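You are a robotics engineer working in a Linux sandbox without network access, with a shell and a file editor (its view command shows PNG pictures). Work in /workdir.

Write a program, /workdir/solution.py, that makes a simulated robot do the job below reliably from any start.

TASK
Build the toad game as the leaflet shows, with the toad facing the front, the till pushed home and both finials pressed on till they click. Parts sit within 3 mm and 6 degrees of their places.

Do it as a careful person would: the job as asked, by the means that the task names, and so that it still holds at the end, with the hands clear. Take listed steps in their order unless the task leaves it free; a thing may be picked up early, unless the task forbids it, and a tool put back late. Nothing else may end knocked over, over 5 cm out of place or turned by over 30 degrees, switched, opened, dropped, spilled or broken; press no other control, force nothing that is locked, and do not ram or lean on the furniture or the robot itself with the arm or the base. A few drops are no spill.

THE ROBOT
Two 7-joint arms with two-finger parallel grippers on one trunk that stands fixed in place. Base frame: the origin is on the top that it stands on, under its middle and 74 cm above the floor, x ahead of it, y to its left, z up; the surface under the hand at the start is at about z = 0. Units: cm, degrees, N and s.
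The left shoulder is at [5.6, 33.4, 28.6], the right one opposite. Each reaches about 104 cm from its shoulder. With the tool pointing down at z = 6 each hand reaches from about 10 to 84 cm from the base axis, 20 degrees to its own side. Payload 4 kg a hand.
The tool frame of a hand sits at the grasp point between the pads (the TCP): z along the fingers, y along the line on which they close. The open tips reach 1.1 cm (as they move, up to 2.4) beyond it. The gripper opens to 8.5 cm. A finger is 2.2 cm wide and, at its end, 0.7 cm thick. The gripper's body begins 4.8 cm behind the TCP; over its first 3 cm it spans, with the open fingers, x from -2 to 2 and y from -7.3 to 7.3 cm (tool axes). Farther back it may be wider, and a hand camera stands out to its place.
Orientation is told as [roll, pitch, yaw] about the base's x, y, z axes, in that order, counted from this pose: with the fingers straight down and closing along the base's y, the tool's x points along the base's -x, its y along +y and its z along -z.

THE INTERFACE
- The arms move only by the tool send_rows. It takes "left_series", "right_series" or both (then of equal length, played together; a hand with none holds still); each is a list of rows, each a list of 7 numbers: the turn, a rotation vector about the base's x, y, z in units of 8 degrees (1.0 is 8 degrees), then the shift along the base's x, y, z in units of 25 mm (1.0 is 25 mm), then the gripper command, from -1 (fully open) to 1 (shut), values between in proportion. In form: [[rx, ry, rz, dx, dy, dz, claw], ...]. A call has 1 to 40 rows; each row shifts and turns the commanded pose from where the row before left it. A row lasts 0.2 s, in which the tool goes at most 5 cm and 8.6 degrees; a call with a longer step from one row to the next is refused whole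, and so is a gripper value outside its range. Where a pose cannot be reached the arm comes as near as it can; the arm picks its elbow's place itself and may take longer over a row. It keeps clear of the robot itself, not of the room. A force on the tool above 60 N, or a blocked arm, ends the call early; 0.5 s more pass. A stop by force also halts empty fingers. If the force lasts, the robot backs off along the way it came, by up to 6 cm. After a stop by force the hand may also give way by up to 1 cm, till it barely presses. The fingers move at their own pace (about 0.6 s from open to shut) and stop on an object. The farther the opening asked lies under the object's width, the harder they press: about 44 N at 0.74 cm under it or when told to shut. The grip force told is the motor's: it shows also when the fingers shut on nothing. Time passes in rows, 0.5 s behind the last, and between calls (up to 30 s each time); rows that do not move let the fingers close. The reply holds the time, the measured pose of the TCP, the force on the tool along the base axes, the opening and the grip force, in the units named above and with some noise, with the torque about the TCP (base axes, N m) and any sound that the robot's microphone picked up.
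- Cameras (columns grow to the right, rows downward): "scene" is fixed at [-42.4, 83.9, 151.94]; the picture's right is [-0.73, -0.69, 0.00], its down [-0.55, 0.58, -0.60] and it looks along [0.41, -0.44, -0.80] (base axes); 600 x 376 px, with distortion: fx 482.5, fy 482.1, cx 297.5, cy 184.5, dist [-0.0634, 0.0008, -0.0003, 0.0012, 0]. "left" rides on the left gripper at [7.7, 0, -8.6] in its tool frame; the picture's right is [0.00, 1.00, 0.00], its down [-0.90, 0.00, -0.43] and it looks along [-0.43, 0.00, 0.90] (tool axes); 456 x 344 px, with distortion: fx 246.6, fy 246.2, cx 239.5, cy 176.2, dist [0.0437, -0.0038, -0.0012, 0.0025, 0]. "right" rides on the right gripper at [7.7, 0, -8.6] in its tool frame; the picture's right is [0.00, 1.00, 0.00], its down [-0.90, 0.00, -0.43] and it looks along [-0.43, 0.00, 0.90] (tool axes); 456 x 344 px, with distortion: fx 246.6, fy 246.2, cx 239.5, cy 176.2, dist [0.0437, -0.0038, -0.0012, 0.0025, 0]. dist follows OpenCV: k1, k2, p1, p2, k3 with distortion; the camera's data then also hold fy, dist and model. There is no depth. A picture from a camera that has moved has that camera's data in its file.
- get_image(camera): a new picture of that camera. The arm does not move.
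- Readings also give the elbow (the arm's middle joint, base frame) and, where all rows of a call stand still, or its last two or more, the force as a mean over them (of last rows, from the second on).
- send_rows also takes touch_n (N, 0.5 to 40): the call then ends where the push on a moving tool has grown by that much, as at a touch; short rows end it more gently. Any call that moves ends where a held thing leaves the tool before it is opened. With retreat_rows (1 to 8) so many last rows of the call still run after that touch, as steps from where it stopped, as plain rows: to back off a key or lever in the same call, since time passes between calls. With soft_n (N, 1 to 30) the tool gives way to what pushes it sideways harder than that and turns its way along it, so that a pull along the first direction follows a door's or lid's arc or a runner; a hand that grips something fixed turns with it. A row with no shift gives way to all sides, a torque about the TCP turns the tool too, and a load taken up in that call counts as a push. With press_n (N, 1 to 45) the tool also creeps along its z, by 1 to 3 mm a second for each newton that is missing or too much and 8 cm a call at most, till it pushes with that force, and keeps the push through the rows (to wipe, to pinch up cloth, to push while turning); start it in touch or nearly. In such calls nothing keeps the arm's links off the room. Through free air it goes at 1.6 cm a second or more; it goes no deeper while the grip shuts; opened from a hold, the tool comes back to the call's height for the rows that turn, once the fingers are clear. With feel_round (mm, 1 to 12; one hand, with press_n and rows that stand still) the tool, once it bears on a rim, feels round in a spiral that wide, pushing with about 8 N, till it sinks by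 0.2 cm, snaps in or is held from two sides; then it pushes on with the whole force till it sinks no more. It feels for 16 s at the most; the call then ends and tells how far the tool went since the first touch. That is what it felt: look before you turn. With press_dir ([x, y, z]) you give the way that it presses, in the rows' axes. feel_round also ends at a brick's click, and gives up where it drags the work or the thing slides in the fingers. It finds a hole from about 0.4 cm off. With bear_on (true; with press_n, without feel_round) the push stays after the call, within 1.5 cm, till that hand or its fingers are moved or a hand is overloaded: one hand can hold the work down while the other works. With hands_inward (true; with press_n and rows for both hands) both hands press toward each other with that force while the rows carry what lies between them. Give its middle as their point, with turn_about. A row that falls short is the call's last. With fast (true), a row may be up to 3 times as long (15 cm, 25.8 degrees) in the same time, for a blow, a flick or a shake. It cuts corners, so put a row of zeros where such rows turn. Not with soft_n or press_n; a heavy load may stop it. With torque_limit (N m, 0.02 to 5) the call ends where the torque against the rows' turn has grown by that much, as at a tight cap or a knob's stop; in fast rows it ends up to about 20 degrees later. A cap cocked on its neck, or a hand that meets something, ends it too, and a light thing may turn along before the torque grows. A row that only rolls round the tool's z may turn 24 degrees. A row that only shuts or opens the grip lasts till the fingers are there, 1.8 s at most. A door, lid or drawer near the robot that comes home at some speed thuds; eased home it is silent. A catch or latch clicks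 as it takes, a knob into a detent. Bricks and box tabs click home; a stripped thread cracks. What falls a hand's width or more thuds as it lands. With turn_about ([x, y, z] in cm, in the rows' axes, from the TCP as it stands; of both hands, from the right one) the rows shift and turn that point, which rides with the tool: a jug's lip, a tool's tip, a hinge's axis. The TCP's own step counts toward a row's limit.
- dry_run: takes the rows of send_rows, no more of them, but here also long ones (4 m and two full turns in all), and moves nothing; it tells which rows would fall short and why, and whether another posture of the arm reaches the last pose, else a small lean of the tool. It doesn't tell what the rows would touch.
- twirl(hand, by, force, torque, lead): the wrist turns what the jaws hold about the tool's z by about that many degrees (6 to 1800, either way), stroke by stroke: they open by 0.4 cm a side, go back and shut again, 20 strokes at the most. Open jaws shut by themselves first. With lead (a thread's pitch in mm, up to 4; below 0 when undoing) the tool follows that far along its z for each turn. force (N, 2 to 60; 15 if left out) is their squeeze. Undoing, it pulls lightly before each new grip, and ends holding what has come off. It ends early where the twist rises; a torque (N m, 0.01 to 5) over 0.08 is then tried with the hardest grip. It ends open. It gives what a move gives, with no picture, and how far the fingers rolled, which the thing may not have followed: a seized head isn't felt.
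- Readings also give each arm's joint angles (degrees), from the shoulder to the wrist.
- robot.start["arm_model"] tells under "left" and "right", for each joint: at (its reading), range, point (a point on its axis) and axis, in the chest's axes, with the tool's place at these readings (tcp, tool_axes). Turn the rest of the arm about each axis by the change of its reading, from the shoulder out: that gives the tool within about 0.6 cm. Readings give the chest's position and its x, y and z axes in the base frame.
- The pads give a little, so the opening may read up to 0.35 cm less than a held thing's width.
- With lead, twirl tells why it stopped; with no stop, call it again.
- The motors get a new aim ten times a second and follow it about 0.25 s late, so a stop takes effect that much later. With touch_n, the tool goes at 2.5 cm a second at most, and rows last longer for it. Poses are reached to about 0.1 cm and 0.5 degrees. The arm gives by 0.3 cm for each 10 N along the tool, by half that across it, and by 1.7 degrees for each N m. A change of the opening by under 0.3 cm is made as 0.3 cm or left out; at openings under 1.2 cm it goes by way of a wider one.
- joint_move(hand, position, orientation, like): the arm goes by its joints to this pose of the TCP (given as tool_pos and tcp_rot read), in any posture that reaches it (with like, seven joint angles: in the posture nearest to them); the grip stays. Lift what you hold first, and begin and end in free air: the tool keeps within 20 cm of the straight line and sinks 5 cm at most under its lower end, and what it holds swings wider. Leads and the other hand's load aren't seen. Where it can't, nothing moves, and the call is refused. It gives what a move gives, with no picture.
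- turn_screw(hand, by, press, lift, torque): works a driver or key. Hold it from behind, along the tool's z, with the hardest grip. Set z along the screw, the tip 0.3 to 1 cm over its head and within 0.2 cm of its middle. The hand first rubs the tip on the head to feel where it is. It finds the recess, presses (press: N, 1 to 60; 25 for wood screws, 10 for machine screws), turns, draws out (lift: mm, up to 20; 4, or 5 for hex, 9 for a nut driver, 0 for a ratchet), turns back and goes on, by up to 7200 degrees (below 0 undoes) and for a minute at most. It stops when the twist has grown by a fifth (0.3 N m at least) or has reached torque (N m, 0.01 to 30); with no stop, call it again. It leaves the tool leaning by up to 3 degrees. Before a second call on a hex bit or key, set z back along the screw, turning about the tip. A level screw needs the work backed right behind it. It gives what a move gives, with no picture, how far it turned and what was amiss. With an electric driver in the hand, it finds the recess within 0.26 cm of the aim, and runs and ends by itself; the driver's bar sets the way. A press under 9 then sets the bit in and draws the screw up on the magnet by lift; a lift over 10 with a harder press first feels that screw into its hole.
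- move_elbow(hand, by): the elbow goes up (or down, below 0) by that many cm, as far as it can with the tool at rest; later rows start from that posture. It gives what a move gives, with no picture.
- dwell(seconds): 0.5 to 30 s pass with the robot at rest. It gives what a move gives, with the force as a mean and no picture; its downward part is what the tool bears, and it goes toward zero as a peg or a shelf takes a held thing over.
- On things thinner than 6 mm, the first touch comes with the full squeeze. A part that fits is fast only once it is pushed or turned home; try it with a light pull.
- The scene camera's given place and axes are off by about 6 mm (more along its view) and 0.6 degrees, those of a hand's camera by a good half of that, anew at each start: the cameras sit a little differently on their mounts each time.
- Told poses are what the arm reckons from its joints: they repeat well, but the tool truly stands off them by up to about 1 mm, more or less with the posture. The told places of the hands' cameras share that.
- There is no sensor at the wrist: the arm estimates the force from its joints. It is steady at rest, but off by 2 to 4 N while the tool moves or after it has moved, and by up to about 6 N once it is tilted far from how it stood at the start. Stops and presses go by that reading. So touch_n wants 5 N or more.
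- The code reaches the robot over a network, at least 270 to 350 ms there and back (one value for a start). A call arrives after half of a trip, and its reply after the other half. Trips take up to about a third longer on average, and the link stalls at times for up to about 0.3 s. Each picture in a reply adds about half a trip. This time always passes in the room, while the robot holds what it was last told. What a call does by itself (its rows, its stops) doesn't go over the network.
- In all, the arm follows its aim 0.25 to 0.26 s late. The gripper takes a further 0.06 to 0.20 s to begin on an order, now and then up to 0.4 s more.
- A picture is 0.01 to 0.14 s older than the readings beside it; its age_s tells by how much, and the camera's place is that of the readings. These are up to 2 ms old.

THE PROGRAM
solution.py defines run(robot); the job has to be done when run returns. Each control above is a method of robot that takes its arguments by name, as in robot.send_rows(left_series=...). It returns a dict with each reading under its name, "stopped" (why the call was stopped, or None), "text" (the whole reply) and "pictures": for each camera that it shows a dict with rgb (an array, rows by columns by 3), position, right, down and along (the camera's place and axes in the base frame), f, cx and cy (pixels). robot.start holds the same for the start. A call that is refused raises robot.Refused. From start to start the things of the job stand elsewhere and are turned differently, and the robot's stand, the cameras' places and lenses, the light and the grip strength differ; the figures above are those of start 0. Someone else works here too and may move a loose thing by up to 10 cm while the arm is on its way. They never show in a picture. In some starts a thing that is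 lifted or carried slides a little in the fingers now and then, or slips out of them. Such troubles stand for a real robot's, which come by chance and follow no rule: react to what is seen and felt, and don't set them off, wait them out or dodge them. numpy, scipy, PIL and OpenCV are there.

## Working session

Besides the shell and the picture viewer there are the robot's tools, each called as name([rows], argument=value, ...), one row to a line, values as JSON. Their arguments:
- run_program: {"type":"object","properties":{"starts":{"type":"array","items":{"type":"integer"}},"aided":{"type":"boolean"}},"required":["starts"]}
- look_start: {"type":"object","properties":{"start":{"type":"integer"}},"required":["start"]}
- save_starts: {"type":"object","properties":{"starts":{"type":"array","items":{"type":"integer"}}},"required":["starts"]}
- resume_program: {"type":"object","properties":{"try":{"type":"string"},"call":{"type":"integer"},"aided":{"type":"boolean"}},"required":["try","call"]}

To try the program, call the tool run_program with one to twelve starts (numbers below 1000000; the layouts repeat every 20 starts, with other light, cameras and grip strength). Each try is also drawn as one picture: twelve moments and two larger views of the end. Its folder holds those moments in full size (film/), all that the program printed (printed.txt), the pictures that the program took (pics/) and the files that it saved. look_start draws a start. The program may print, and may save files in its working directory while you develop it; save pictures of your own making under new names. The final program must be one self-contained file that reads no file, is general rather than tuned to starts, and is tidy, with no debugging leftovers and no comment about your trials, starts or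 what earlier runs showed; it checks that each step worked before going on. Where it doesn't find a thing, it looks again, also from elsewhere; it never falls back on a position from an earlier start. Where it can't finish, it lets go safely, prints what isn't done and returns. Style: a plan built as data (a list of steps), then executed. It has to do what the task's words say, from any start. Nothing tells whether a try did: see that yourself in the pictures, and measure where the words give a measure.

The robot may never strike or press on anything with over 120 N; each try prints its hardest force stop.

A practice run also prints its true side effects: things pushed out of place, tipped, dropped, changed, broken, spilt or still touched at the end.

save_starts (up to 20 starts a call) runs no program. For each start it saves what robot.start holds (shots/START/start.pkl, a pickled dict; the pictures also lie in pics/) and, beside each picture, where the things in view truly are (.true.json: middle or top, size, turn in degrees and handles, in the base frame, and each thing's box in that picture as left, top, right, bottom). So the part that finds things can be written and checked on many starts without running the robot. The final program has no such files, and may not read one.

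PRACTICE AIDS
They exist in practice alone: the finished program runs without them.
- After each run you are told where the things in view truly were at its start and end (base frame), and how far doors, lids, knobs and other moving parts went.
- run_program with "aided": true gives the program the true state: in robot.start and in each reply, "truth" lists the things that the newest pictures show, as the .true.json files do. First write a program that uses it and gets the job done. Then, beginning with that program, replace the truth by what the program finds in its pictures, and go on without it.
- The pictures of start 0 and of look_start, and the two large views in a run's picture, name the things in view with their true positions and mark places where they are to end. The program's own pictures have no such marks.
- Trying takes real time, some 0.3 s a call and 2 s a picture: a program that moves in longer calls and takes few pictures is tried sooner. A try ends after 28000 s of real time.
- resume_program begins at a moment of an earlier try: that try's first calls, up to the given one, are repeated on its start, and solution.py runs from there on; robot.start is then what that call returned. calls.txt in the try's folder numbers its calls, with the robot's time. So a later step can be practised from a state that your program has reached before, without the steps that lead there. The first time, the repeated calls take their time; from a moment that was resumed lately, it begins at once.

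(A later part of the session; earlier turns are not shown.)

```bash
cd /workdir && cat src/a_base.py src/b_shape.py src/c_models.py src/c2_parts.py
```

```text
"""Builds the toad game (sapo) with a two-armed robot.

Lengths are in cm, angles in degrees, forces in N; poses are 4 x 4 matrices.
"""
import itertools
from collections import namedtuple
from dataclasses import dataclass, replace
from functools import cached_property, lru_cache, partial

import cv2
import numpy as np
from scipy.spatial import ConvexHull
from scipy.spatial.transform import Rotation

# ---------------------------------------------------------------------------
# Poses
# ---------------------------------------------------------------------------

X, Y, Z = np.eye(3)
DOWN = np.diag([-1.0, 1.0, -1.0, 1.0])      # the tool with its fingers straight down
inv = np.linalg.inv


def length(v):
    return np.linalg.norm(v, axis=-1)


def unit(v):
    v = np.asarray(v, float)
    return v / np.maximum(length(v), 1e-12)[..., None]


def shift(*offset):
    pose = np.eye(4)
    pose[:3, 3] = np.ravel(offset)
    return pose


def turn(axis, angle=1.0):
    pose = np.eye(4)
    pose[:3, :3] = cv2.Rodrigues(np.radians(np.asarray(axis, float) * angle))[0]
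    return pose


def about(point, motion):
    """The motion, carried out about a point instead of the origin."""
    return shift(point) @ motion @ shift(-np.asarray(point))


def apply(pose, points):
    return np.asarray(points, float) @ pose[:3, :3].T + pose[:3, 3]


def rotvec(pose):
    return Rotation.from_matrix(pose[:3, :3]).as_rotvec(degrees=True)


def apart(a, b):
    """Distance and angle between two poses."""
    return length(a[:3, 3] - b[:3, 3]), length(rotvec(inv(a) @ b))


def blend(a, b, share):
    pose = turn(rotvec(b @ inv(a)), share) @ a
    pose[:3, 3] = a[:3, 3] + share * (b[:3, 3] - a[:3, 3])
    return pose


def align(a, b):
    """The least turn that takes direction a to direction b."""
    axis = np.cross(unit(a), unit(b))
    if length(axis) < 1e-8:
        return np.eye(4) if np.dot(a, b) > 0 else turn(unit(np.cross(a, [0.3, 0.5, 0.8])), 180)
    return turn(unit(axis), np.degrees(np.arctan2(length(axis), unit(a) @ unit(b))))


def heading(direction):
    return np.degrees(np.arctan2(direction[1], direction[0]))


def slope(direction):
    """Angle between a direction and the vertical."""
    return np.degrees(np.arccos(np.clip(unit(direction)[2], -1, 1)))


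# ---------------------------------------------------------------------------
# Shapes
# ---------------------------------------------------------------------------

def box(xs, ys, zs):
    return np.array(list(itertools.product(xs, ys, zs)), float)


def slab(profile, half):
    """A profile of (x, z) points, drawn out along y."""
    return np.array([(x, y, z) for x, z in profile for y in (-half, half)])


def lathe(profile, sides=16):
    """A profile of (radius, z) points, swept round z."""
    angles = np.linspace(0, 2 * np.pi, sides, endpoint=False)
    grow = 1 + (1 - np.cos(np.pi / sides)) * 2 / 3
    return np.array([(r * grow * np.cos(a), r * grow * np.sin(a), z) for r, z in profile for a in angles])


def ball(middle, radii, sides=14):
    angles = np.linspace(0, np.pi, sides // 2, endpoint=False) + np.pi / sides
    grow = 1 + (1 - np.cos(np.pi / sides)) * 2 / 3
    return lathe(grow * np.c_[np.sin(angles), np.cos(angles)], sides) * radii + middle


def rod(start, end, radius, sides=10):
    axis = np.subtract(end, start)
    return apply(shift(start) @ align(Z, axis), lathe([(radius, 0), (radius, length(axis))], sides))


def both_sides(*solids):
    return [solid * (side, 1, 1) for solid in solids for side in (-1, 1)]


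Body = namedtuple("Body", "shape pose")
Patch = namedtuple("Patch", "colour points normal")
Edges = namedtuple("Edges", "points tangents first second colours")


def mark(colour, outline):
    """A flat patch on a face, its outline counter-clockwise as seen from outside."""
    outline = np.array(outline, float)
    return Patch(colour, outline, unit(np.cross(outline[1] - outline[0], outline[2] - outline[1])))


class Shape:
    """A rigid thing: convex solids, listed by colour, and marks on them. Dark marks are holes."""

    def __init__(self, spacing, marks=(), **solids):
        self.spacing, self.marks = spacing, list(marks)
        self.hulls = [ConvexHull(solid) for group in solids.values() for solid in group]
        self.colours = np.array([colour for colour, group in solids.items() for _ in group])
        self.solids = [Patch(colour, hull.points[hull.vertices], None) for colour, hull in zip(self.colours, self.hulls)]
        planes = [np.unique(hull.equations.round(5), axis=0) for hull in self.hulls]
        self.planes = np.vstack(planes)
        self.starts = np.cumsum([0] + [len(p) for p in planes[:-1]])
        self.corners = np.vstack([solid.points for solid in self.solids])
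        self.low, self.high = self.corners.min(0), self.corners.max(0)
        self.middle = (self.low + self.high) / 2
        self.radius = length(self.corners - self.middle).max()

    def distance(self, points):
        """A lower bound of each point's distance, below zero inside."""
        heights = points @ self.planes[:, :3].T + self.planes[:, 3]
        return np.maximum.reduceat(heights, self.starts, axis=1).min(1)

    def entry(self, eye, targets):
        """At which share of the way from the eye to each target the ray enters, and the colour that it meets."""
        shares = np.full((len(targets), len(self.solids)), np.inf)
        near = length(np.cross(unit(targets - eye), self.middle - eye)) < self.radius
        if near.any():
            rates = ((targets[near] - eye) @ self.planes[:, :3].T + 1e-12).astype(np.float32)
            cuts = -(self.planes[:, :3] @ eye + self.planes[:, 3]).astype(np.float32) / rates
            enter = np.maximum.reduceat(np.where(rates < 0, cuts, -np.inf), self.starts, axis=1)
            leave = np.minimum.reduceat(np.where(rates > 0, cuts, np.inf), self.starts, axis=1)
            shares[near] = np.where((enter < leave) & (enter > 0), enter, np.inf)
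        return shares.min(1), self.colours[shares.argmin(1)]

    def along(self, start, end, first, second, colour):
        count = max(1, round(length(end - start) / self.spacing), min(4, round(length(end - start) / 0.2)))
        return [(start + share * (end - start), unit(end - start), first, second, colour)
                for share in (np.arange(count) + 0.5) / count]

    @cached_property
    def edges(self):
        """Points along the open edges, each with its two faces' normals."""
        rims, rows = [], []
        for hole in self.marks:
            if hole.colour == "dark":
                for start, end in zip(hole.points, np.roll(hole.points, -1, 0)):
                    rims += self.along(start, end, hole.normal, np.cross(hole.normal, unit(end - start)), "rim")
        for hull, solid in zip(self.hulls, self.solids):
            normals = hull.equations[:, :3]
            for face, neighbours in enumerate(hull.neighbors):
                for corner, other in enumerate(neighbours):
                    if other > face and normals[face] @ normals[other] < 0.99999:
                        start, end = hull.points[np.delete(hull.simplices[face], corner)]
                        rows += self.along(start, end, normals[face], normals[other], solid.colour)
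        edges = Edges(*map(np.array, zip(*rims, *rows)))
        ways = edges.first + edges.second, edges.first - edges.second, edges.second - edges.first
        keep = np.all([self.distance(edges.points + 0.02 * unit(way)) > -0.001 for way in ways], axis=0)
        keep[:len(rims)] = True
        return Edges(*(column[keep] for column in edges))

    @cached_property
    def skin(self):
        """Points spread over the surface."""
        points = [self.corners]
        for hull in self.hulls:
            for triangle in hull.points[hull.simplices]:
                steps = int(np.ceil(length(triangle - np.roll(triangle, 1, 0)).max() / self.spacing))
                i, j = np.triu_indices(steps + 1)
                points.append(np.c_[i, j - i, steps - j] @ triangle / steps)
        points = np.vstack(points)
        points = points[np.unique(np.round(points / self.spacing), axis=0, return_index=True)[1]]
        return points[self.distance(points) > -0.05]


def clearance(movers, obstacles, enough):
    """How far some bodies stay from others; it isn't worked out beyond what is enough."""
    least = enough
    for shape, pose in movers:
        middle = apply(pose, shape.middle)
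        for other, place in obstacles:
            if length(apply(place, other.middle) - middle) < shape.radius + other.radius + enough:
                points = apply(inv(place) @ pose, shape.skin)
                points = points[np.all((points > other.low - enough) & (points < other.high + enough), axis=1)]
                least = min(least, other.distance(points).min()) if len(points) else least
    return least


def lowest(shape, pose):
    return apply(pose, shape.corners)[:, 2].min()


def patches(bodies):
    """The bodies' solids and marks in their places, in the order in which they cover each other from above."""
    placed = []
    for shape, pose in bodies:
        solids = [solid._replace(points=apply(pose, solid.points)) for solid in shape.solids]
        placed += sorted(solids, key=lambda solid: solid.points[:, 2].max())
        placed += [Patch(colour, apply(pose, points), pose[:3, :3] @ normal) for colour, points, normal in shape.marks]
    return placed


# ---------------------------------------------------------------------------
# The kit. Each thing's x runs to the right and its y to the back of the game.
# ---------------------------------------------------------------------------

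DECK, POST_TOP = 7.0, 15.0
HOLES = [(x, y) for x in (-6, 6) for y in (4.6, 0.2, -4.2)] + [(0, -4.6)]
HOLE_RADIUS = 1.1
RECESSES = [(0, 2.6, 1.88, 1.88)] + [(x, -4.2, 0.38, 0.78) for x in (-7.8, -4.2, 4.2, 7.8)]


def cabinet_shape():
    circle = lathe([(HOLE_RADIUS, DECK)], 20)
    square = np.array([(-1, -1, 0), (1, -1, 0), (1, 1, 0), (-1, 1, 0)])
    holes = ([mark("dark", circle + (x, y, 0)) for x, y in HOLES]
             + [mark("dark", square * (w, d, 0) + (x, y, DECK)) for x, y, w, d in RECESSES])
    low, tall = (DECK, 10.0), (DECK, POST_TOP)
    posts = both_sides(
        box((8.8, 11), (-9, -7.48), low), box((8.8, 9.42), (-7.48, -6.8), low),
        box((10.38, 11), (-7.48, -6.8), low), box((9.48, 11), (7.48, 9), tall),
        box((8.8, 9.48), (8.38, 9), tall), box((8.8, 9.42), (6.8, 7.42), tall),
        box((10.38, 11), (6.8, 7.48), tall))
    fittings = both_sides(box((1.8, 2.2), (-5.4, -3.8), (DECK, 8.6)), box((1.8, 2.2), (-5.4, -4.95), (8.6, 9.6)),
                          box((1.8, 2.2), (-4.25, -3.8), (8.6, 9.6)), rod((9.9, 7.9, POST_TOP), (9.9, 7.9, 15.8), 0.3))
    return Shape(0.4, holes, cream=[box((-11, 11), (-9, 9), (6.2, DECK))], brass=fittings,
                 green=posts + [box((-11, 11), (-9, 9), (0, 6.2))])


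CABINET = cabinet_shape()


def fingertip(gap):
    """How far the fingertips reach beyond the grasp point at this opening."""
    return np.sqrt(5.75 ** 2 - (gap / 2 - 0.57) ** 2) - 3.3


@lru_cache(None)
def gripper_shapes(gap):
    """The fingers and the rest of the hand, in the tool frame."""
    inner, tip = gap / 2, fingertip(gap)

    def link(start, end, width):
        ring = lathe([(0.65, 0)], 8)[:, :2]
        return apply(turn(Z, 90), slab(np.vstack([ring + start, ring + end]), width))

    knuckle, heel = (inner + 0.75, tip - 4.4), (inner + 2.35, tip - 4.9)
    crank = (np.interp(gap, (0, 2.5, 8.5), (5.3, 5.75, 6.25)), np.interp(gap, (0, 2.5, 8.5), (-6.0, -6.7, -8.4)))
    finger = [box((-1.1, 1.1), (inner, inner + 0.7), (tip - 3.75, tip)),
              box((-0.8, 0.8), (inner + 0.6, inner + 1.3), (tip - 4.4, tip - 0.7))]
    links = [link(knuckle, (1.32, -7.6), 1.95), link(knuckle, heel, 1.4), link(heel, crank, 1.4),
             link(crank, (3.1, -8.3), 1.0)]
    rest = [apply(turn(Z, 90), slab([(-2, -4.7), (2, -4.7), (4.1, -8), (-4.1, -8), (3.7, -10), (-3.7, -10)], 1.6)),
            lathe([(3.8, -9.8), (3.8, -22)], 12), lathe([(4.7, -22), (4.7, -35)], 12),
            box((-5.6, -3.3), (-1.8, 1.8), (-11.7, -8.1)), box((3.5, 8.1), (-4.8, 4.8), (-16.5, -13.6)),
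            slab([(6.4, -9.0), (8.8, -8.0), (9.8, -10.3), (7.4, -11.3), (3.5, -12.3), (3.5, -11.3)], 1.8)]

    def pair(solids):
        return [solid * (1, side, 1) for solid in solids for side in (-1, 1)]

    return Shape(0.35, black=pair(finger)), Shape(0.9, black=pair(links) + rest)


# The light flanks of the open fingers' pads, which face the hand's camera.
PADS = Shape(0.2, pad=[box((1.099, 1.1), (4.468 * side, 4.962 * side), (-2.575, 0.84)) for side in (-1, 1)])


def toad_shape():
    head = apply(shift(0, -0.7, 4.6) @ turn(X, -25), ball((0, 0, 0), (1.3, 1.3, 0.5)))
    return Shape(0.2, brass=[box((-1.8, 1.8), (-1.8, 1.8), (0, 1.4)), ball((0, 0.55, 2.7), (1.5, 1.5, 1.25)),
                             ball((0, -0.95, 3.35), (1.4, 1.35, 0.33)), head,
                             *both_sides(ball((0.82, -0.1, 5.05), 0.32), ball((1.35, 0.8, 2), (0.45, 1, 0.58)),
                                         rod((1.3, -1.3, 1.4), (1.1, -0.8, 3), 0.28, 6))],
                 grey=[ball((0, -0.6, 3.9), (1.1, 1.1, 0.5))])


def mill_shape():
    blade = box((-1.68, 1.68), (-1.45, 1.45), (-0.1, 0.1))
    return Shape(0.2, brass=[rod((-2.7, 0, 0), (2.7, 0, 0), 0.23), apply(turn(X, 45), blade),
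                             apply(turn(X, -45), blade)])


def bridge_shape():
    spokes = [np.array([np.cos(a), np.sin(a)]) for a in np.radians(np.arange(0, 181, 30))]
    arch = [slab([radius * spoke + (0, 1.7) for spoke in pair for radius in (1.5, 2.1)], 0.7)
            for pair in zip(spokes, spokes[1:])]
    return Shape(0.2, brass=both_sides(box((1.5, 2.1), (-0.7, 0.7), (0, 1.7))) + arch)


def finial_shape():
    return Shape(0.2, brass=[lathe([(1.2, 0), (1.2, 1.1)], 24), lathe([(0.55, 1.1), (0.55, 1.8)], 12),
                             ball((0, 0, 2.35), 0.9, 20)])


def till_shape():
    frame = [box((-5, 5), (0, 6), (0, 0.3)), box((-5, 5), (5.6, 6), (0.3, 2.3)), box((-5, 5), (0, 0.4), (0.3, 2.3)),
             *both_sides(box((4.6, 5), (0.4, 5.6), (0.3, 2.3)), box((1.5, 1.85), (0.4, 5.6), (0.3, 2.3)))]
    plate = [box((-5.6, 5.6), (-0.6, 0), zs) for zs in ((0, 2.29), (2.29, 3))]
    front = mark("red", [(-5.6, -0.6, 0), (5.6, -0.6, 0), (5.6, -0.6, 3), (-5.6, -0.6, 3)])
    return Shape(0.3, [front], wood=frame, red=plate, brass=[box((-0.8, 0.8), (-2.6, -0.6), (0.9, 2.1))])


def back_wall_shape():
    top = [(x, 8.3 - 0.65 * (x / 9.4) ** 2) for x in np.linspace(-9.4, 9.4, 9)]
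    return Shape(0.4, red=[slab(top + [(9.4, 0), (-9.4, 0)], 0.4)])


def side_wall_shape():
    return Shape(0.4, red=[slab([(-7.4, 0), (7.4, 0), (7.4, 7.6), (5, 7.6), (-7.4, 2.85)], 0.4)])


TOAD, MILL, BRIDGE, FINIAL, TILL = toad_shape(), mill_shape(), bridge_shape(), finial_shape(), till_shape()
BACK_WALL, SIDE_WALL = back_wall_shape(), side_wall_shape()
BOARD = Shape(0.6, tray=[box((-10, 10), (-11.5, 11.5), (0, 0.8)), box((-10, 10), (11, 11.5), (0.8, 2))])
RACK = Shape(0.6, tray=[box((-11, 11), (-8.5, 8.5), (0, 0.8))]
             + both_sides(*[box((3.2, 5.8), (y + 0.45 * s, y + 0.9 * s), (0.8, 2.2)) for y in (-5.5, 0, 5.5) for s in (-1, 1)]))
LEAFLET = Shape(1.5, paper=[apply(turn(Z, 90), slab([(-9.65, 0), (9.65, 26.5), (9.65, 0)], 21))])
STAND = Shape(1.5, black=[lathe([(4.5, 0), (4.5, 8)]), box((-9, 5), (-2.6, 2.6), (6, 9)), rod((0, 0, 8), (-5, 0, 60), 2.5),
                          *[lathe([(5.6, 0), (5.6, 35)]) + (6, y, 0) for y in (-33, 33)]])


def resting(shape, rotation):
    """The pose in which a shape, so turned, stands on z = 0 with its middle over the origin."""
    middle = apply(rotation, shape.middle)
    return shift(-middle[0], -middle[1], -apply(rotation, shape.corners)[:, 2].min()) @ rotation


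Grip = namedtuple("Grip", "tool width effort")


def grips(pinch, across, width, bite, leans=(0,), rolls=(0, 180), effort=0.0):
    """Tool poses in a part's frame. The pads close on the pinch point; their tips pass it by the bite."""
    tools = [shift(pinch) @ turn(across, lean) @ align(Y, across) @ DOWN @ turn(Z, roll)
             for lean in leans for roll in rolls]
    return [Grip(tool @ shift(0, 0, bite - fingertip(width)), width, effort) for tool in tools]


def wall_grips(x, z, effort=0.0):
    """Grips so far off a wall's middle that the hand's camera sees the nearer end down to its foot."""
    roll = [180 if x > 0 else 0]
    return (grips((x, 0, z), Y, 0.8, 1.2, rolls=roll, effort=effort)
            + grips((x, 0, z + 1.2), Y, 0.8, 1.2, rolls=roll, effort=effort + 1))


SAME, HALF_TURN = np.eye(4), turn(Z, 180)
ANY_LEAN = range(-120, 121, 15)


@dataclass(eq=False)
class Kind:
    name: str
    shape: Shape
    colours: list                       # the colours by which it is found
    rests: tuple = ((SAME, 360),)       # the ways it can lie, upright first, each with its range of headings
    grips: tuple = ()
    twins: tuple = (SAME,)              # the turns that leave it the same
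    count: int = 1
    steady: float = 0                   # the tilt from which it rocks back upright


FURNISHING = {kind.name: kind for kind in [
    Kind("cabinet", CABINET, ["cream", "dark", "green"]), Kind("board", BOARD, ["tray"], [(SAME, 180)]),
    Kind("rack", RACK, ["tray"], [(SAME, 180)]), Kind("leaflet", LEAFLET, ["paper"])]}
KINDS = {kind.name: kind for kind in [
    Kind("toad", TOAD, ["brass"], steady=10,
         rests=[(turn(*tilt), 360) for tilt in ((X, 0), (X, -86), (X, 80), (Y, 90), (Y, -90))],
         grips=grips((0, 0, 1.4), X, 3.6, 0.62, ANY_LEAN)),
    Kind("mill", MILL, ["brass"], [(SAME, 180)], twins=[SAME, HALF_TURN],
         grips=grips((0, 0, 0), X, 5.4, 0.85) + grips((0, 0, 0), X, 5.4, 0.6, (0, -15, 15), effort=0.5)
         + grips((0, 0, 0), Y, 2.2, 0.3, effort=2)),
    Kind("bridge", BRIDGE, ["brass"], [(SAME, 180), (turn(X, 90), 360)], twins=[SAME, HALF_TURN], count=2,
         grips=grips((0, 0, 3.4), Y, 1.4, 1.2, (0, -15, 15)) + grips((0, 0, 3.4), Y, 1.4, 0.3, effort=1.5)
         + grips((0, 0, 1.3), X, 4.2, 0.4, ANY_LEAN, effort=2)),
    Kind("back wall", BACK_WALL, ["red"], [(SAME, 180), (turn(X, 90), 360)],
         wall_grips(3.8, 4), twins=[SAME, HALF_TURN]),
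    Kind("side wall", SIDE_WALL, ["red"], [(SAME, 360), (turn(X, 90), 360), (turn(X, -90), 360)], count=2,
         grips=wall_grips(1.8, 3.6) + wall_grips(-1.6, 3.3, effort=1)),
    Kind("finial", FINIAL, ["brass"], [(SAME, 1), (turn(X, 101), 360)], count=2, steady=20,
         twins=[turn(Z, angle) for angle in range(0, 360, 30)],
         grips=grips((0, 0, 0.65), X, 2.4, 0.45) + grips((0, 0, 0.8), X, 2.4, 0.4, (-58, -65), effort=1)
         + grips((0, 0, 0.8), X, 2.4, 0.4, (-73, -100), effort=3)),
    Kind("till", TILL, ["red", "brass"],
         grips=grips((0, -2.3, 1.5), X, 1.6, 0.65, (0, -8, 12), [0])
         + grips((0, 3, 2), X, 3.7, 0.5, range(-30, 31, 15), effort=1))]}

# seat:   the part's place in the cabinet's frame
# gates:  where, counted from the seat, it enters a socket, a groove or an opening
# beside: a shift that sets a small part on the rim instead, to feel how deep it lies in the fingers
Step = namedtuple("Step", "name kind seat action gates beside", defaults=[None])
SOCKET, SIDE_GROOVES = [(0, 0, 0.6)], [(0, -0.25, 8), (0, 0, 3)]
PLAN = [
    Step("toad", KINDS["toad"], shift(0, 2.6, 6.4), "set in", SOCKET, (0.6, 0.6, 0)),
    Step("mill", KINDS["mill"], shift(0, -4.6, 8.8), "set in", [(0, 0, 1.03)], (0, 0.58, 0)),
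    Step("left bridge", KINDS["bridge"], shift(-6, -4.2, 6.4), "set in", SOCKET, (0, 0.6, 0)),
    Step("right bridge", KINDS["bridge"], shift(6, -4.2, 6.4), "set in", SOCKET, (0, 0.6, 0)),
    Step("back wall", KINDS["back wall"], shift(0, 7.9, DECK), "slide down", [(0, 0, 8)]),
    Step("left side wall", KINDS["side wall"], shift(-9.9, 0, DECK) @ turn(Z, 90), "slide down", SIDE_GROOVES),
    Step("right side wall", KINDS["side wall"], shift(9.9, 0, DECK) @ turn(Z, 90), "slide down", SIDE_GROOVES),
    Step("left finial", KINDS["finial"], shift(-9.9, 7.9, POST_TOP), "press on", [(0, 0, 0.8)], (0, 0.6, 0)),
    Step("right finial", KINDS["finial"], shift(9.9, 7.9, POST_TOP), "press on", [(0, 0, 0.8)], (0, 0.6, 0)),
    Step("till", KINDS["till"], shift(0, -9, 1.5), "push home", [(0, -6, 0.2)])]
```

```bash
cd /workdir && cat src/d_view.py src/e_scene.py
```

```text
# ---------------------------------------------------------------------------
# Pictures
# ---------------------------------------------------------------------------

# Each material is a line of tones (log red/green, log blue/green), counted from
# the deck's cream, and the width of that line. Gloss draws a tone toward grey.
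MATERIALS = {
    "cream": ([(-0.03, 0.08), (0.07, -0.12)], 0.06),
    "wood": ([(0.24, -0.12), (0.42, -0.5)], 0.06),
    "table": ([(0.3, 0.2), (0.68, -0.22), (0.87, -0.85)], 0.09),
    "brass": ([(0.25, -0.8), (0.5, -1.3), (0.9, -2.2)], 0.12),
    "green": ([(-0.6, 0.1), (-0.8, -0.35), (-1.5, -0.25)], 0.18),
    "red": ([(1.0, 0.4), (1.5, 0), (2.4, 0)], 0.15),
    "grey": ([(-0.1, 0.42), (-0.2, 0.55)], 0.1)}
LOOKS = {"tray": "wood", "paper": "grey", "pad": "grey", "red fold": "red", "wood fold": "wood", "rim": "cream"}
CREAM = np.array([0.2, -0.62])
TONE_STEP, TONE_LIMIT = 0.025, 2.5


def material_table():
    """For each tone, the chance of each material."""
    axis = np.arange(-TONE_LIMIT, TONE_LIMIT + TONE_STEP, TONE_STEP)
    tones = np.stack(np.meshgrid(axis, axis, indexing="ij"), -1)
    scores = []
    for line, width in MATERIALS.values():
        points = np.vstack([np.linspace(a, b, 12) for a, b in zip(line, line[1:])])
        scores.append((1 + (length(tones[:, :, None] - points).min(2) / width) ** 2 / 6) ** -4)
    return np.float32(scores / np.sum(scores, 0))


MATERIAL_TABLE = material_table()


def small_motion(values):
    """A shift (three values) and a turn (three more) as one pose."""
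    return shift(values[:3]) @ turn(values[3:6])


def sample(image, pixels):
    """The image's values at pixel places given as rows x columns x 2; zero outside."""
    return cv2.remap(image, pixels.astype(np.float32), None, cv2.INTER_LINEAR)


def fill(canvas, corners, value):
    outline = cv2.convexHull(np.int32(np.clip(corners, -4000, 4000) * 16))
    cv2.fillConvexPoly(canvas, outline, value, shift=4)


def camera_pose(picture):
    pose = shift(picture["position"])
    pose[:3, :3] = Rotation.from_matrix(np.array([picture["right"], picture["down"], picture["along"]]).T).as_matrix()
    return pose


class Camera:
    """What is known of a hand camera: its told mount, that mount's error and its colour cast."""

    def __init__(self, picture, tool):
        self.mount = inv(tool) @ camera_pose(picture)
        self.error, self.cream = np.eye(4), CREAM


class View:
    """One picture from a hand camera, with the hand as it then stood."""

    def __init__(self, picture, camera, gap, reading):
        self.camera, self.told, self.gap, self.reading = camera, camera_pose(picture), gap, reading
        self.focal = np.array([picture["f"], picture.get("fy", picture["f"])])
        self.centre = np.array([picture["cx"], picture["cy"]])
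        self.dist = np.array(picture.get("dist", np.zeros(5)), float)
        self.light = cv2.GaussianBlur(((picture["rgb"].astype(np.float32) + 0.5) / 256) ** 2.2, (0, 0), 0.6)
        logs = np.log(self.light + 0.002)
        self.tones = logs[..., [0, 2]] - logs[..., [1]]
        self.develop()

    def develop(self):
        """Applies the camera's calibration and sorts the pixels by material."""
        self.pose, self.tool = self.told @ self.camera.error, self.told @ inv(self.camera.mount)
        self.eye, self.hand = self.pose[:3, 3], [Body(shape, self.tool) for shape in gripper_shapes(round(self.gap, 1))]
        cells = np.rint((np.clip(self.tones - self.camera.cream, -TONE_LIMIT, TONE_LIMIT) + TONE_LIMIT) / TONE_STEP)
        chance = dict(zip(MATERIALS, MATERIAL_TABLE[:, cells[..., 0].astype(int), cells[..., 1].astype(int)]))
        brightness = self.light[..., 1]
        deck = np.average(brightness, weights=chance["cream"] * brightness + 1e-9)
        chance["dark"] = 1 / (1 + (brightness / np.float32(0.25 * deck)) ** 4)
        chance["cream"] = chance["rim"] = chance["cream"] * (1 - chance["dark"])
        chance["red fold"], chance["wood fold"] = chance["red"], chance["wood"] + chance["table"] + chance["brass"]
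        chance["paper"] = chance["grey"] * np.clip(brightness / 0.1 - 1, 0, 1)
        darkest = cv2.erode(cv2.blur(brightness, (3, 3)), np.ones((25, 25), np.uint8))
        chance["pad"] = (0.3 + 0.7 * chance["grey"]) / (1 + (1.8 * darkest / brightness) ** 6)
        chance["tray"] = chance["wood"] + chance["brass"] + chance["red"]
        chance["brass"] = np.maximum(chance["brass"], 0.45 * np.clip(10 * self.light[..., 0] - 7.5, 0, 1))
        self.chance = chance
        self.open = 1 - self.covered(patches(self.hand), 3)

    def project(self, points):
        local = (points - self.eye) @ self.pose[:3, :3]
        x, y = np.clip(np.moveaxis(local[..., :2] / np.maximum(local[..., 2:], 1e-3), -1, 0), -3, 3)
        k1, k2, p1, p2, k3 = self.dist
        r = np.minimum(x * x + y * y, 2)
        gain = 1 + r * (k1 + r * (k2 + r * k3))
        return np.stack([x * gain + 2 * p1 * x * y + p2 * (r + 2 * x * x),
                         y * gain + 2 * p2 * x * y + p1 * (r + 2 * y * y)], -1) * self.focal + self.centre

    def covered(self, solids, margin):
        """One where these solids, grown by some pixels, show in the picture, else zero."""
        canvas = np.zeros(self.light.shape[:2], np.float32)
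        for solid in solids:
            if np.min((solid.points - self.eye) @ self.pose[:3, 2]) > 1:
                fill(canvas, self.project(solid.points), 1.0)
        return cv2.dilate(canvas, np.ones((2 * margin + 1,) * 2, np.uint8))


# ---------------------------------------------------------------------------
# Finding things by their coloured silhouettes
# ---------------------------------------------------------------------------

Match = namedtuple("Match", "score share seen pose")


class Evidence:
    """What some views show round a place, laid out on a level grid through it.

    Pixels that the hand or the given solids cover count neither for nor against anything.
    """

    def __init__(self, views, solids, middle, half, cell):
        self.middle, self.cell = np.array(middle, float), cell
        self.half = np.ceil(np.broadcast_to(half, 2) / cell).astype(int)
        xs, ys = (np.arange(-n, n + 1) * cell for n in self.half)
        self.grid = np.stack(np.meshgrid(xs, ys, 0.0), -1)[:, :, 0] + middle
        self.layers = []
        for view in views:
            pixels = view.project(self.grid)
            known = sample(view.open * (1 - view.covered(solids, 1)), pixels)
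            if known.any():
                self.layers.append((view, pixels, known, {}))

    @staticmethod
    def votes(layer, colour):
        view, pixels, known, cache = layer
        if colour not in cache:
            cache[colour] = known * (1.75 * sample(view.chance[colour], pixels) - 0.75)
        return cache[colour]

    def blobs(self, colour, area):
        """Middles of the patches of this colour on which the views agree, the largest first."""
        votes = sum(self.votes(layer, colour) for layer in self.layers)
        seen = sum(layer[2] for layer in self.layers)
        _, _, stats, middles = cv2.connectedComponentsWithStats(
            np.uint8(votes > np.maximum(0.4 * seen, 0.4) * np.ones(self.grid.shape[:2])))
        areas = stats[:, cv2.CC_STAT_AREA] * self.cell ** 2
        return [self.middle + np.r_[(middles[label] - self.half) * self.cell, 0]
                for label in 1 + np.argsort(-areas[1:]) if areas[label] > area]

    def match(self, group, pose, colours, span):
        """Slides a group of bodies from a pose by up to span; gives the best fit of their colours."""
        drawing = patches(Body(shape, pose @ place) for shape, place in group)
        corners = np.vstack([patch.points for patch in drawing])
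        ends = np.cumsum([len(patch.points) for patch in drawing])[:-1]
        steps = np.ceil(np.broadcast_to(span, 2) / self.cell).astype(int)
        total, stencils = np.zeros(2 * steps[::-1] + 1, np.float32), []
        for layer in self.layers:
            eye = layer[0].eye
            cast = eye + (corners - eye) * (eye[2] - self.middle[2]) / np.maximum(eye[2] - corners[:, 2:], 1)
            cells = (cast - self.middle)[:, :2] / self.cell + self.half
            low = np.maximum(np.floor(cells.min(0)), steps).astype(int)
            high = np.minimum(np.ceil(cells.max(0)) + 1, 2 * self.half + 1 - steps).astype(int)
            if np.any(high <= low):
                continue
            canvas = np.zeros(3 * (high - low)[::-1], np.uint8)
            for patch, corners_here in zip(drawing, np.split(3 * (cells - low) + 1, ends)):
                if patch.normal is None or patch.normal @ (eye - patch.points[0]) > 0:
                    fill(canvas, corners_here, colours.index(patch.colour) + 1 if patch.colour in colours else 0)
            canvas = canvas[1::3, 1::3]
            window = np.s_[low[1] - steps[1]:high[1] + steps[1], low[0] - steps[0]:high[0] + steps[0]]
            for number, colour in enumerate(colours, 1):
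                stencil = np.float32(canvas == number)
                if stencil.any():
                    total += cv2.matchTemplate(self.votes(layer, colour)[window], stencil, cv2.TM_CCORR)
            stencils.append((layer[2][window], canvas > 0))
        row, column = np.unravel_index(total.argmax(), total.shape)
        seen = sum(known[row:, column:][:len(used), :len(used.T)][used].sum() for known, used in stencils)
        whole = max((used.sum() for _, used in stencils), default=0)
        offset = (np.array([column, row]) - steps) * self.cell
        return Match(total.max() * self.cell ** 2, total.max() / (seen + 1), seen / (whole + 1), shift(*offset, 0) @ pose)


# ---------------------------------------------------------------------------
# Measuring things by their edges
# ---------------------------------------------------------------------------

# A shape in a view. Its pose is placing(values), for the values that are to be measured.
Sighting = namedtuple("Sighting", "shape view placing blockers")
Outline = namedtuple("Outline", "points pixels normals weights")
Measure = namedtuple("Measure", "values doubts support")


def outline(shape, pose, view, blockers):
    """The points where a view shows a shape against another colour, or a fold of a wall; their pixels, normals and colours."""
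    edges, eye = shape.edges, apply(inv(pose), view.eye)
    rays = eye - edges.points
    facing = np.sort([(unit(rays) * normals).sum(1) for normals in (edges.first, edges.second)], axis=0)
    folds = (facing[0] > 0.12) & np.isin(edges.colours, ("red", "wood")) & ((edges.first * edges.second).sum(1) < 0.5)
    edges = edges._replace(colours=np.char.add(edges.colours, np.where(folds, " fold", "")))
    chosen = np.flatnonzero(folds | (facing[0] * facing[1] < 0))
    pixels = view.project(apply(pose, edges.points[chosen]))
    chosen = chosen[np.all((pixels > 5) & (pixels < np.array(view.light.shape[1::-1]) - 6), axis=1)]
    points, tangents, first, second, colours = (column[chosen] for column in edges)
    across = np.cross(rays[chosen], tangents)
    beside = points + 0.006 * across * np.sign((across * (first + second)).sum(1, keepdims=True))
    hits = [other.entry(apply(inv(place), view.eye), apply(inv(place) @ pose, np.vstack([points, beside])))
            for other, place in [Body(shape, pose), *blockers]]
    shares, met = (np.array(column) for column in zip(*hits))
    backdrop = np.where(np.isfinite(shares.min(0)), met[shares.argmin(0), np.arange(2 * len(points))], "")
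    ranges = length(rays[chosen])
    clear = (shares.min(0)[:len(points)] > 1 - 0.06 / ranges) & (backdrop[len(points):] != colours)
    clear &= length(across) > 0.2 * ranges
    pixels, ahead, outside = (view.project(apply(pose, places[clear])) for places in (
        points, points + 0.01 * tangents, beside))
    normals = unit((ahead - pixels)[:, ::-1] * (1, -1))
    normals *= np.sign(((outside - pixels) * normals).sum(1, keepdims=True))
    return points[clear], pixels, normals, colours[clear]


def trace(shape, pose, view, blockers, reach):
    """Looks across the expected outline, so many pixels each way, for the edge of the thing's colour."""
    points, pixels, normals, colours = outline(shape, pose, view, blockers)
    offsets, weights = np.zeros(len(points)), np.zeros(len(points))
    steps = np.arange(-reach - 2.5, reach + 2.6, 0.5)
    for colour in set(colours):
        own = colours == colour
        places = pixels[own, None] + steps[:, None] * normals[own, None]
        light, chance = sample(view.light, places), sample(view.chance[colour], places)
        tone = np.exp(np.insert(MATERIALS[LOOKS.get(colour, colour)][0][1] + view.camera.cream, 1, 0))
        rise = light[:, 2:] - light[:, :-2]
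        fold = colour.endswith("fold")
        shading = 0.6 if fold else 0.75
        rise = length(rise - shading * (rise @ unit(tone))[..., None] * unit(tone))[:, 3:-3]
        before, peak, after = rise[:, :-2], rise[:, 1:-1], rise[:, 2:]
        fitting = (0.05 + chance[:, :-10]) * (chance[:, 10:] if fold else 1.1 - chance[:, 10:])
        merit = (peak >= before) * (peak > after) * peak * fitting * (1 - 0.4 * (steps[5:-5] / reach) ** 2)
        best = np.arange(len(merit)), merit.argmax(1)
        bend = np.minimum(before[best] - 2 * peak[best] + after[best], -1e-9)
        offsets[own] = steps[5:-5][best[1]] + np.clip(0.25 * (before[best] - after[best]) / bend, -0.25, 0.25)
        grain = 0.0015 + 0.01 * light.mean((1, 2))
        weights[own] = (merit[best] > 0) * fitting[best] / (1 + (grain / (peak[best] + 1e-9)) ** 2)
    return Outline(points, pixels + offsets[:, None] * normals, normals, weights)


def measure(sightings, spreads, reaches=(5, 2.5, 1.5)):
    """The values at which the shapes' outlines lie on the pictures' edges.

    The spreads tell how far each value is expected to lie from zero.
    """
    spreads = np.array(spreads, float)
    free = np.flatnonzero(spreads)
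    values = np.zeros(len(spreads))
    for reach in reaches:
        traces = [trace(shape, placing(values), view, blockers, reach) for shape, view, placing, blockers in sightings]

        def misses(trial):
            return np.concatenate([((s.view.project(apply(s.placing(trial), t.points)) - t.pixels) * t.normals).sum(1)
                                   for s, t in zip(sightings, traces)])

        miss = misses(values)
        slopes = np.array([misses(values + 0.01 * step) - miss for step in np.diag(spreads)[free]]).T / 0.01
        trust = np.concatenate([t.weights * 300 / (20 + t.weights.sum()) for t in traces])
        change = np.zeros(len(free))
        for width in np.geomspace(reach, 0.25 * reach, 6):
            closeness = 1 / (1 + ((miss + slopes @ change) / width) ** 2) ** 2
            weighted = slopes.T * trust * closeness
            normal = weighted @ slopes + np.eye(len(free))
            change = np.linalg.solve(normal, -weighted @ miss - values[free] / spreads[free])
        values[free] += change * spreads[free]
    doubts = np.zeros(len(spreads))
    doubts[free] = np.sqrt(np.diag(inv(normal))) * spreads[free]
    near = np.abs(miss + slopes @ change) < 1
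    return Measure(values, doubts, np.concatenate([t.weights for t in traces])[near].sum() / (len(miss) + 5))


def nudged(body, values):
    """A body's pose after a small motion about its middle, along the base's axes."""
    return about(apply(body.pose, body.shape.middle), small_motion(values)) @ body.pose


def settle(body, views, spreads, blockers=(), reaches=(5, 2.5, 1.5)):
    """A body's pose as its edges in the views give it, and how well they support it."""
    found = measure([Sighting(body.shape, view, partial(nudged, body), [*view.hand, *blockers]) for view in views],
                    spreads, reaches)
    return nudged(body, found.values), found


def calibrate(camera, views, cabinet):
    """Finds a camera's mount error and colour cast, and the cabinet's pose. False if the views disagree.

    The cabinet fixes the camera's bearing from afar, the hand's own pads from close by.
    """
    def shown(view, error):
        return view.pose @ inv(view.pose @ small_motion(error))

    def cabinet_pose(number, values):
        arm_error = np.r_[values[12:15], 0, 0, 0] + values[15 + 6 * number:][:6]
        return shown(views[number], values[6:12] + arm_error) @ nudged(cabinet, values)

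    def pads_pose(view, values):
        return shown(view, values[6:12]) @ view.tool

    far = [Sighting(CABINET, view, partial(cabinet_pose, number), view.hand) for number, view in enumerate(views)]
    near = [Sighting(PADS, view, partial(pads_pose, view), ()) for view in views]
    spreads = [1, 1, 0, 0, 0, 3] + [0.4] * 6 + [0.12] * 3 + [0.04] * 6 * len(views)
    for sightings, reaches in (far, (9, 6, 3)), (far + near, (7, 5, 3, 2, 1.5)):
        found = measure(sightings, spreads, reaches)
        if found.support < 0.4:
            return False
        cabinet.pose, camera.error = nudged(cabinet, found.values), camera.error @ small_motion(found.values[6:12])
        for view in views:
            view.develop()
    deck = apply(cabinet.pose, [[(x, y, DECK) for x in np.linspace(-4, 4, 9) for y in (-8, -2, -1, 0, 6, 7, 8)]])
    tones = np.vstack([sample(view.tones, view.project(deck))[sample(view.open, view.project(deck)) > 0.99]
                       for view in views])
    camera.cream = np.median(tones, axis=0)
    for view in views:
        view.develop()
    return True


# ---------------------------------------------------------------------------
# What is on the table
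# ---------------------------------------------------------------------------

class Thing:
    """A part or a piece of the furnishing, and where it was last seen."""

    def __init__(self, kind, pose):
        self.kind, self.shape, self.pose, self.lost = kind, kind.shape, pose, False

    def __iter__(self):
        return iter((self.shape, self.pose))

    @property
    def middle(self):
        return apply(self.pose, self.shape.middle)


class Fitted(Thing):
    """A part in its seat: it goes where the cabinet goes."""

    def __init__(self, kind, seat, cabinet):
        self.kind, self.shape, self.seat, self.cabinet = kind, kind.shape, seat, cabinet

    @property
    def pose(self):
        return self.cabinet.pose @ self.seat


def solids_of(bodies, above=-np.inf):
    return [patch for patch in patches(bodies) if patch.normal is None and patch.points[:, 2].max() > above]


def best_match(evidence, group, poses, colours, span):
    return max((evidence.match(group, pose, colours, span) for pose in poses), key=lambda match: match.score)


def sharpen(kind, group, match, views, solids, turns):
    """Searches finely round a rough match."""
    radius = kind.shape.radius
    for span in (0.3 * radius, 0.1 * radius):
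        middle = apply(match.pose, kind.shape.middle)
        evidence = Evidence(views, solids, middle, 2 * radius, min(0.25, radius / 22))
        poses = [about(middle, turn(Z, angle)) @ match.pose for angle in turns]
        match, turns = best_match(evidence, group, poses, kind.colours, span), np.divide(turns, 3)
    return match


def identify(kind, views, solids, place):
    """The way in which a part of this kind, resting near a place, explains the pixels best."""
    group, radius, rough = [Body(kind.shape, SAME)], kind.shape.radius, []
    for rotation, period in kind.rests:
        rest = resting(kind.shape, rotation)
        evidence = Evidence(views, solids, place + apply(rest, kind.shape.middle), 2.5 * radius + 2, radius / 12)
        poses = [shift(place) @ turn(Z, angle) @ rest for angle in range(0, period, 15)]
        rough.append(best_match(evidence, group, poses, kind.colours, 2 + radius / 4))
    return sharpen(kind, group, max(rough, key=lambda match: match.score), views, solids, (-10, -5, 0, 5, 10))


class Scene:
    """The furnishing, the loose parts and the parts already fitted to the cabinet."""

    def __init__(self):
        self.furnishing, self.loose, self.fitted = {}, [], {}

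    @property
    def cabinet(self):
        return self.furnishing["cabinet"].pose

    def game(self):
        """The cabinet and what is fitted to it, in the cabinet's frame."""
        return [Body(CABINET, SAME)] + [Body(part.shape, part.seat) for part in self.fitted.values()]

    def bodies(self, *without):
        things = [*self.furnishing.values(), *self.loose, *self.fitted.values()]
        return [Body(*thing) for thing in things if thing not in without]

    def ground(self, point):
        """Height of what a part would stand on here."""
        tops = [0.0]
        for name, top in ("board", 0.8), ("rack", 0.8), ("cabinet", DECK):
            if name in self.furnishing:
                shape, pose = self.furnishing[name]
                if np.all(np.abs(apply(inv(pose), point)[:2]) < shape.corners.max(0)[:2]):
                    tops.append(top)
        return max(tops)

    def missing(self):
        known = [part.kind.name for part in [*self.loose, *self.fitted.values()]]
        return [kind for name, kind in KINDS.items() if known.count(name) < kind.count]

    def agreement(self, thing, views, span=0.5):
        """How well the views bear out that a thing is still where it was."""
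        radius = thing.shape.radius
        others = solids_of(self.bodies(thing), lowest(*thing) + 1)
        evidence = Evidence(views, others, thing.middle, 2 * radius, min(0.25, radius / 22))
        return evidence.match([Body(thing.shape, SAME)], thing.pose, thing.kind.colours, span)

    def gone(self, thing, views):
        match = self.agreement(thing, views)
        return match.seen > 0.5 and match.share < 0.15

    def find_furnishing(self, kind, views):
        """Searches the whole table for the cabinet, a tray or the leaflet."""
        old = self.furnishing.get(kind.name)
        group = self.game() if kind.shape is CABINET else [Body(kind.shape, SAME)]
        solids = solids_of(self.loose, DECK) if kind.shape is CABINET else solids_of(self.bodies(old))
        if kind.shape is CABINET and any("red" in part.kind.colours for part in self.fitted.values()):
            kind = replace(kind, colours=["red", "brass", "dark", "green"])     # the walls tint the deck
        x = 58 if kind.shape is LEAFLET else 33
        evidence = Evidence(views, solids, (x, 0, kind.shape.middle[2]), (50, 80), 0.7)
        poses = [shift(x, 0, 0) @ turn(Z, angle) for angle in range(0, kind.rests[0][1], 10)]
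        match = best_match(evidence, group, poses, kind.colours, (20, 50))
        flips = [match, match._replace(pose=match.pose @ HALF_TURN)][:1 + (kind.shape is CABINET)]
        match = max((sharpen(kind, group, flip, views, solids, (-6, -3, 0, 3, 6)) for flip in flips),
                    key=lambda flip: flip.score)
        if match.share > 0.25 and match.seen > 0.3:
            rim_near = kind.shape is BOARD and match.pose[0, 1] < 0
            thing = self.furnishing.setdefault(kind.name, Thing(kind, SAME))
            thing.pose, thing.lost = match.pose @ HALF_TURN if rim_near else match.pose, False
            return True
        return False

    def find_parts(self, views, around, half):
        """Searches round a place for the parts whose whereabouts aren't known, the best fits first."""
        for colour in "red", "brass":
            count = None
            while count != len(self.loose) and (wanted := [kind for kind in self.missing() if kind.colours[0] == colour]):
                count, spots = len(self.loose), self.spots(views, colour, around, half)[:2 * len(wanted) + 3]
                fits = [(identify(kind, views, *spot), kind, number) for number, spot in enumerate(spots) for kind in wanted]
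                used = set()
                for match, kind, number in sorted(fits, key=lambda fit: -fit[0].score):
                    if number not in used and kind in self.missing() and match.share > 0.25:
                        used.add(number)
                        again = self.agreement(Thing(kind, match.pose), views)
                        if again.score > 0.6 * match.score and again.seen > 0.5:
                            self.loose.append(Thing(kind, again.pose))

    def spots(self, views, colour, around, half):
        """Places with pixels of a colour that nothing known explains, each with the solids that may hide it."""
        found = []
        for level in 0, DECK:
            solids = solids_of(self.bodies(), level + 1) + solids_of(self.loose)
            for place in Evidence(views, solids, (*around[:2], level + 2), half, 0.25).blobs(colour, 1):
                if abs(self.ground(place) - level) < 1:
                    found.append((solids, np.r_[place[:2], self.ground(place)]))
        return found

    def refine(self, thing, views):
        """Brings a thing's pose in line with its edges; gives how well they support it."""
        upright = slope(thing.pose[:3, 2]) < 3
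        spreads = (0.4, 0.4, 0, 0, 0, 6) if upright else (0.4, 0.4, 0.12, 4, 4, 8)
        thing.pose, found = settle(thing, views, spreads, self.bodies(thing))
        if thing.shape is FINIAL and not upright:
            thing.pose = thing.pose @ turn(Z, heading(thing.pose[2]) - 90)
        return found.support
```

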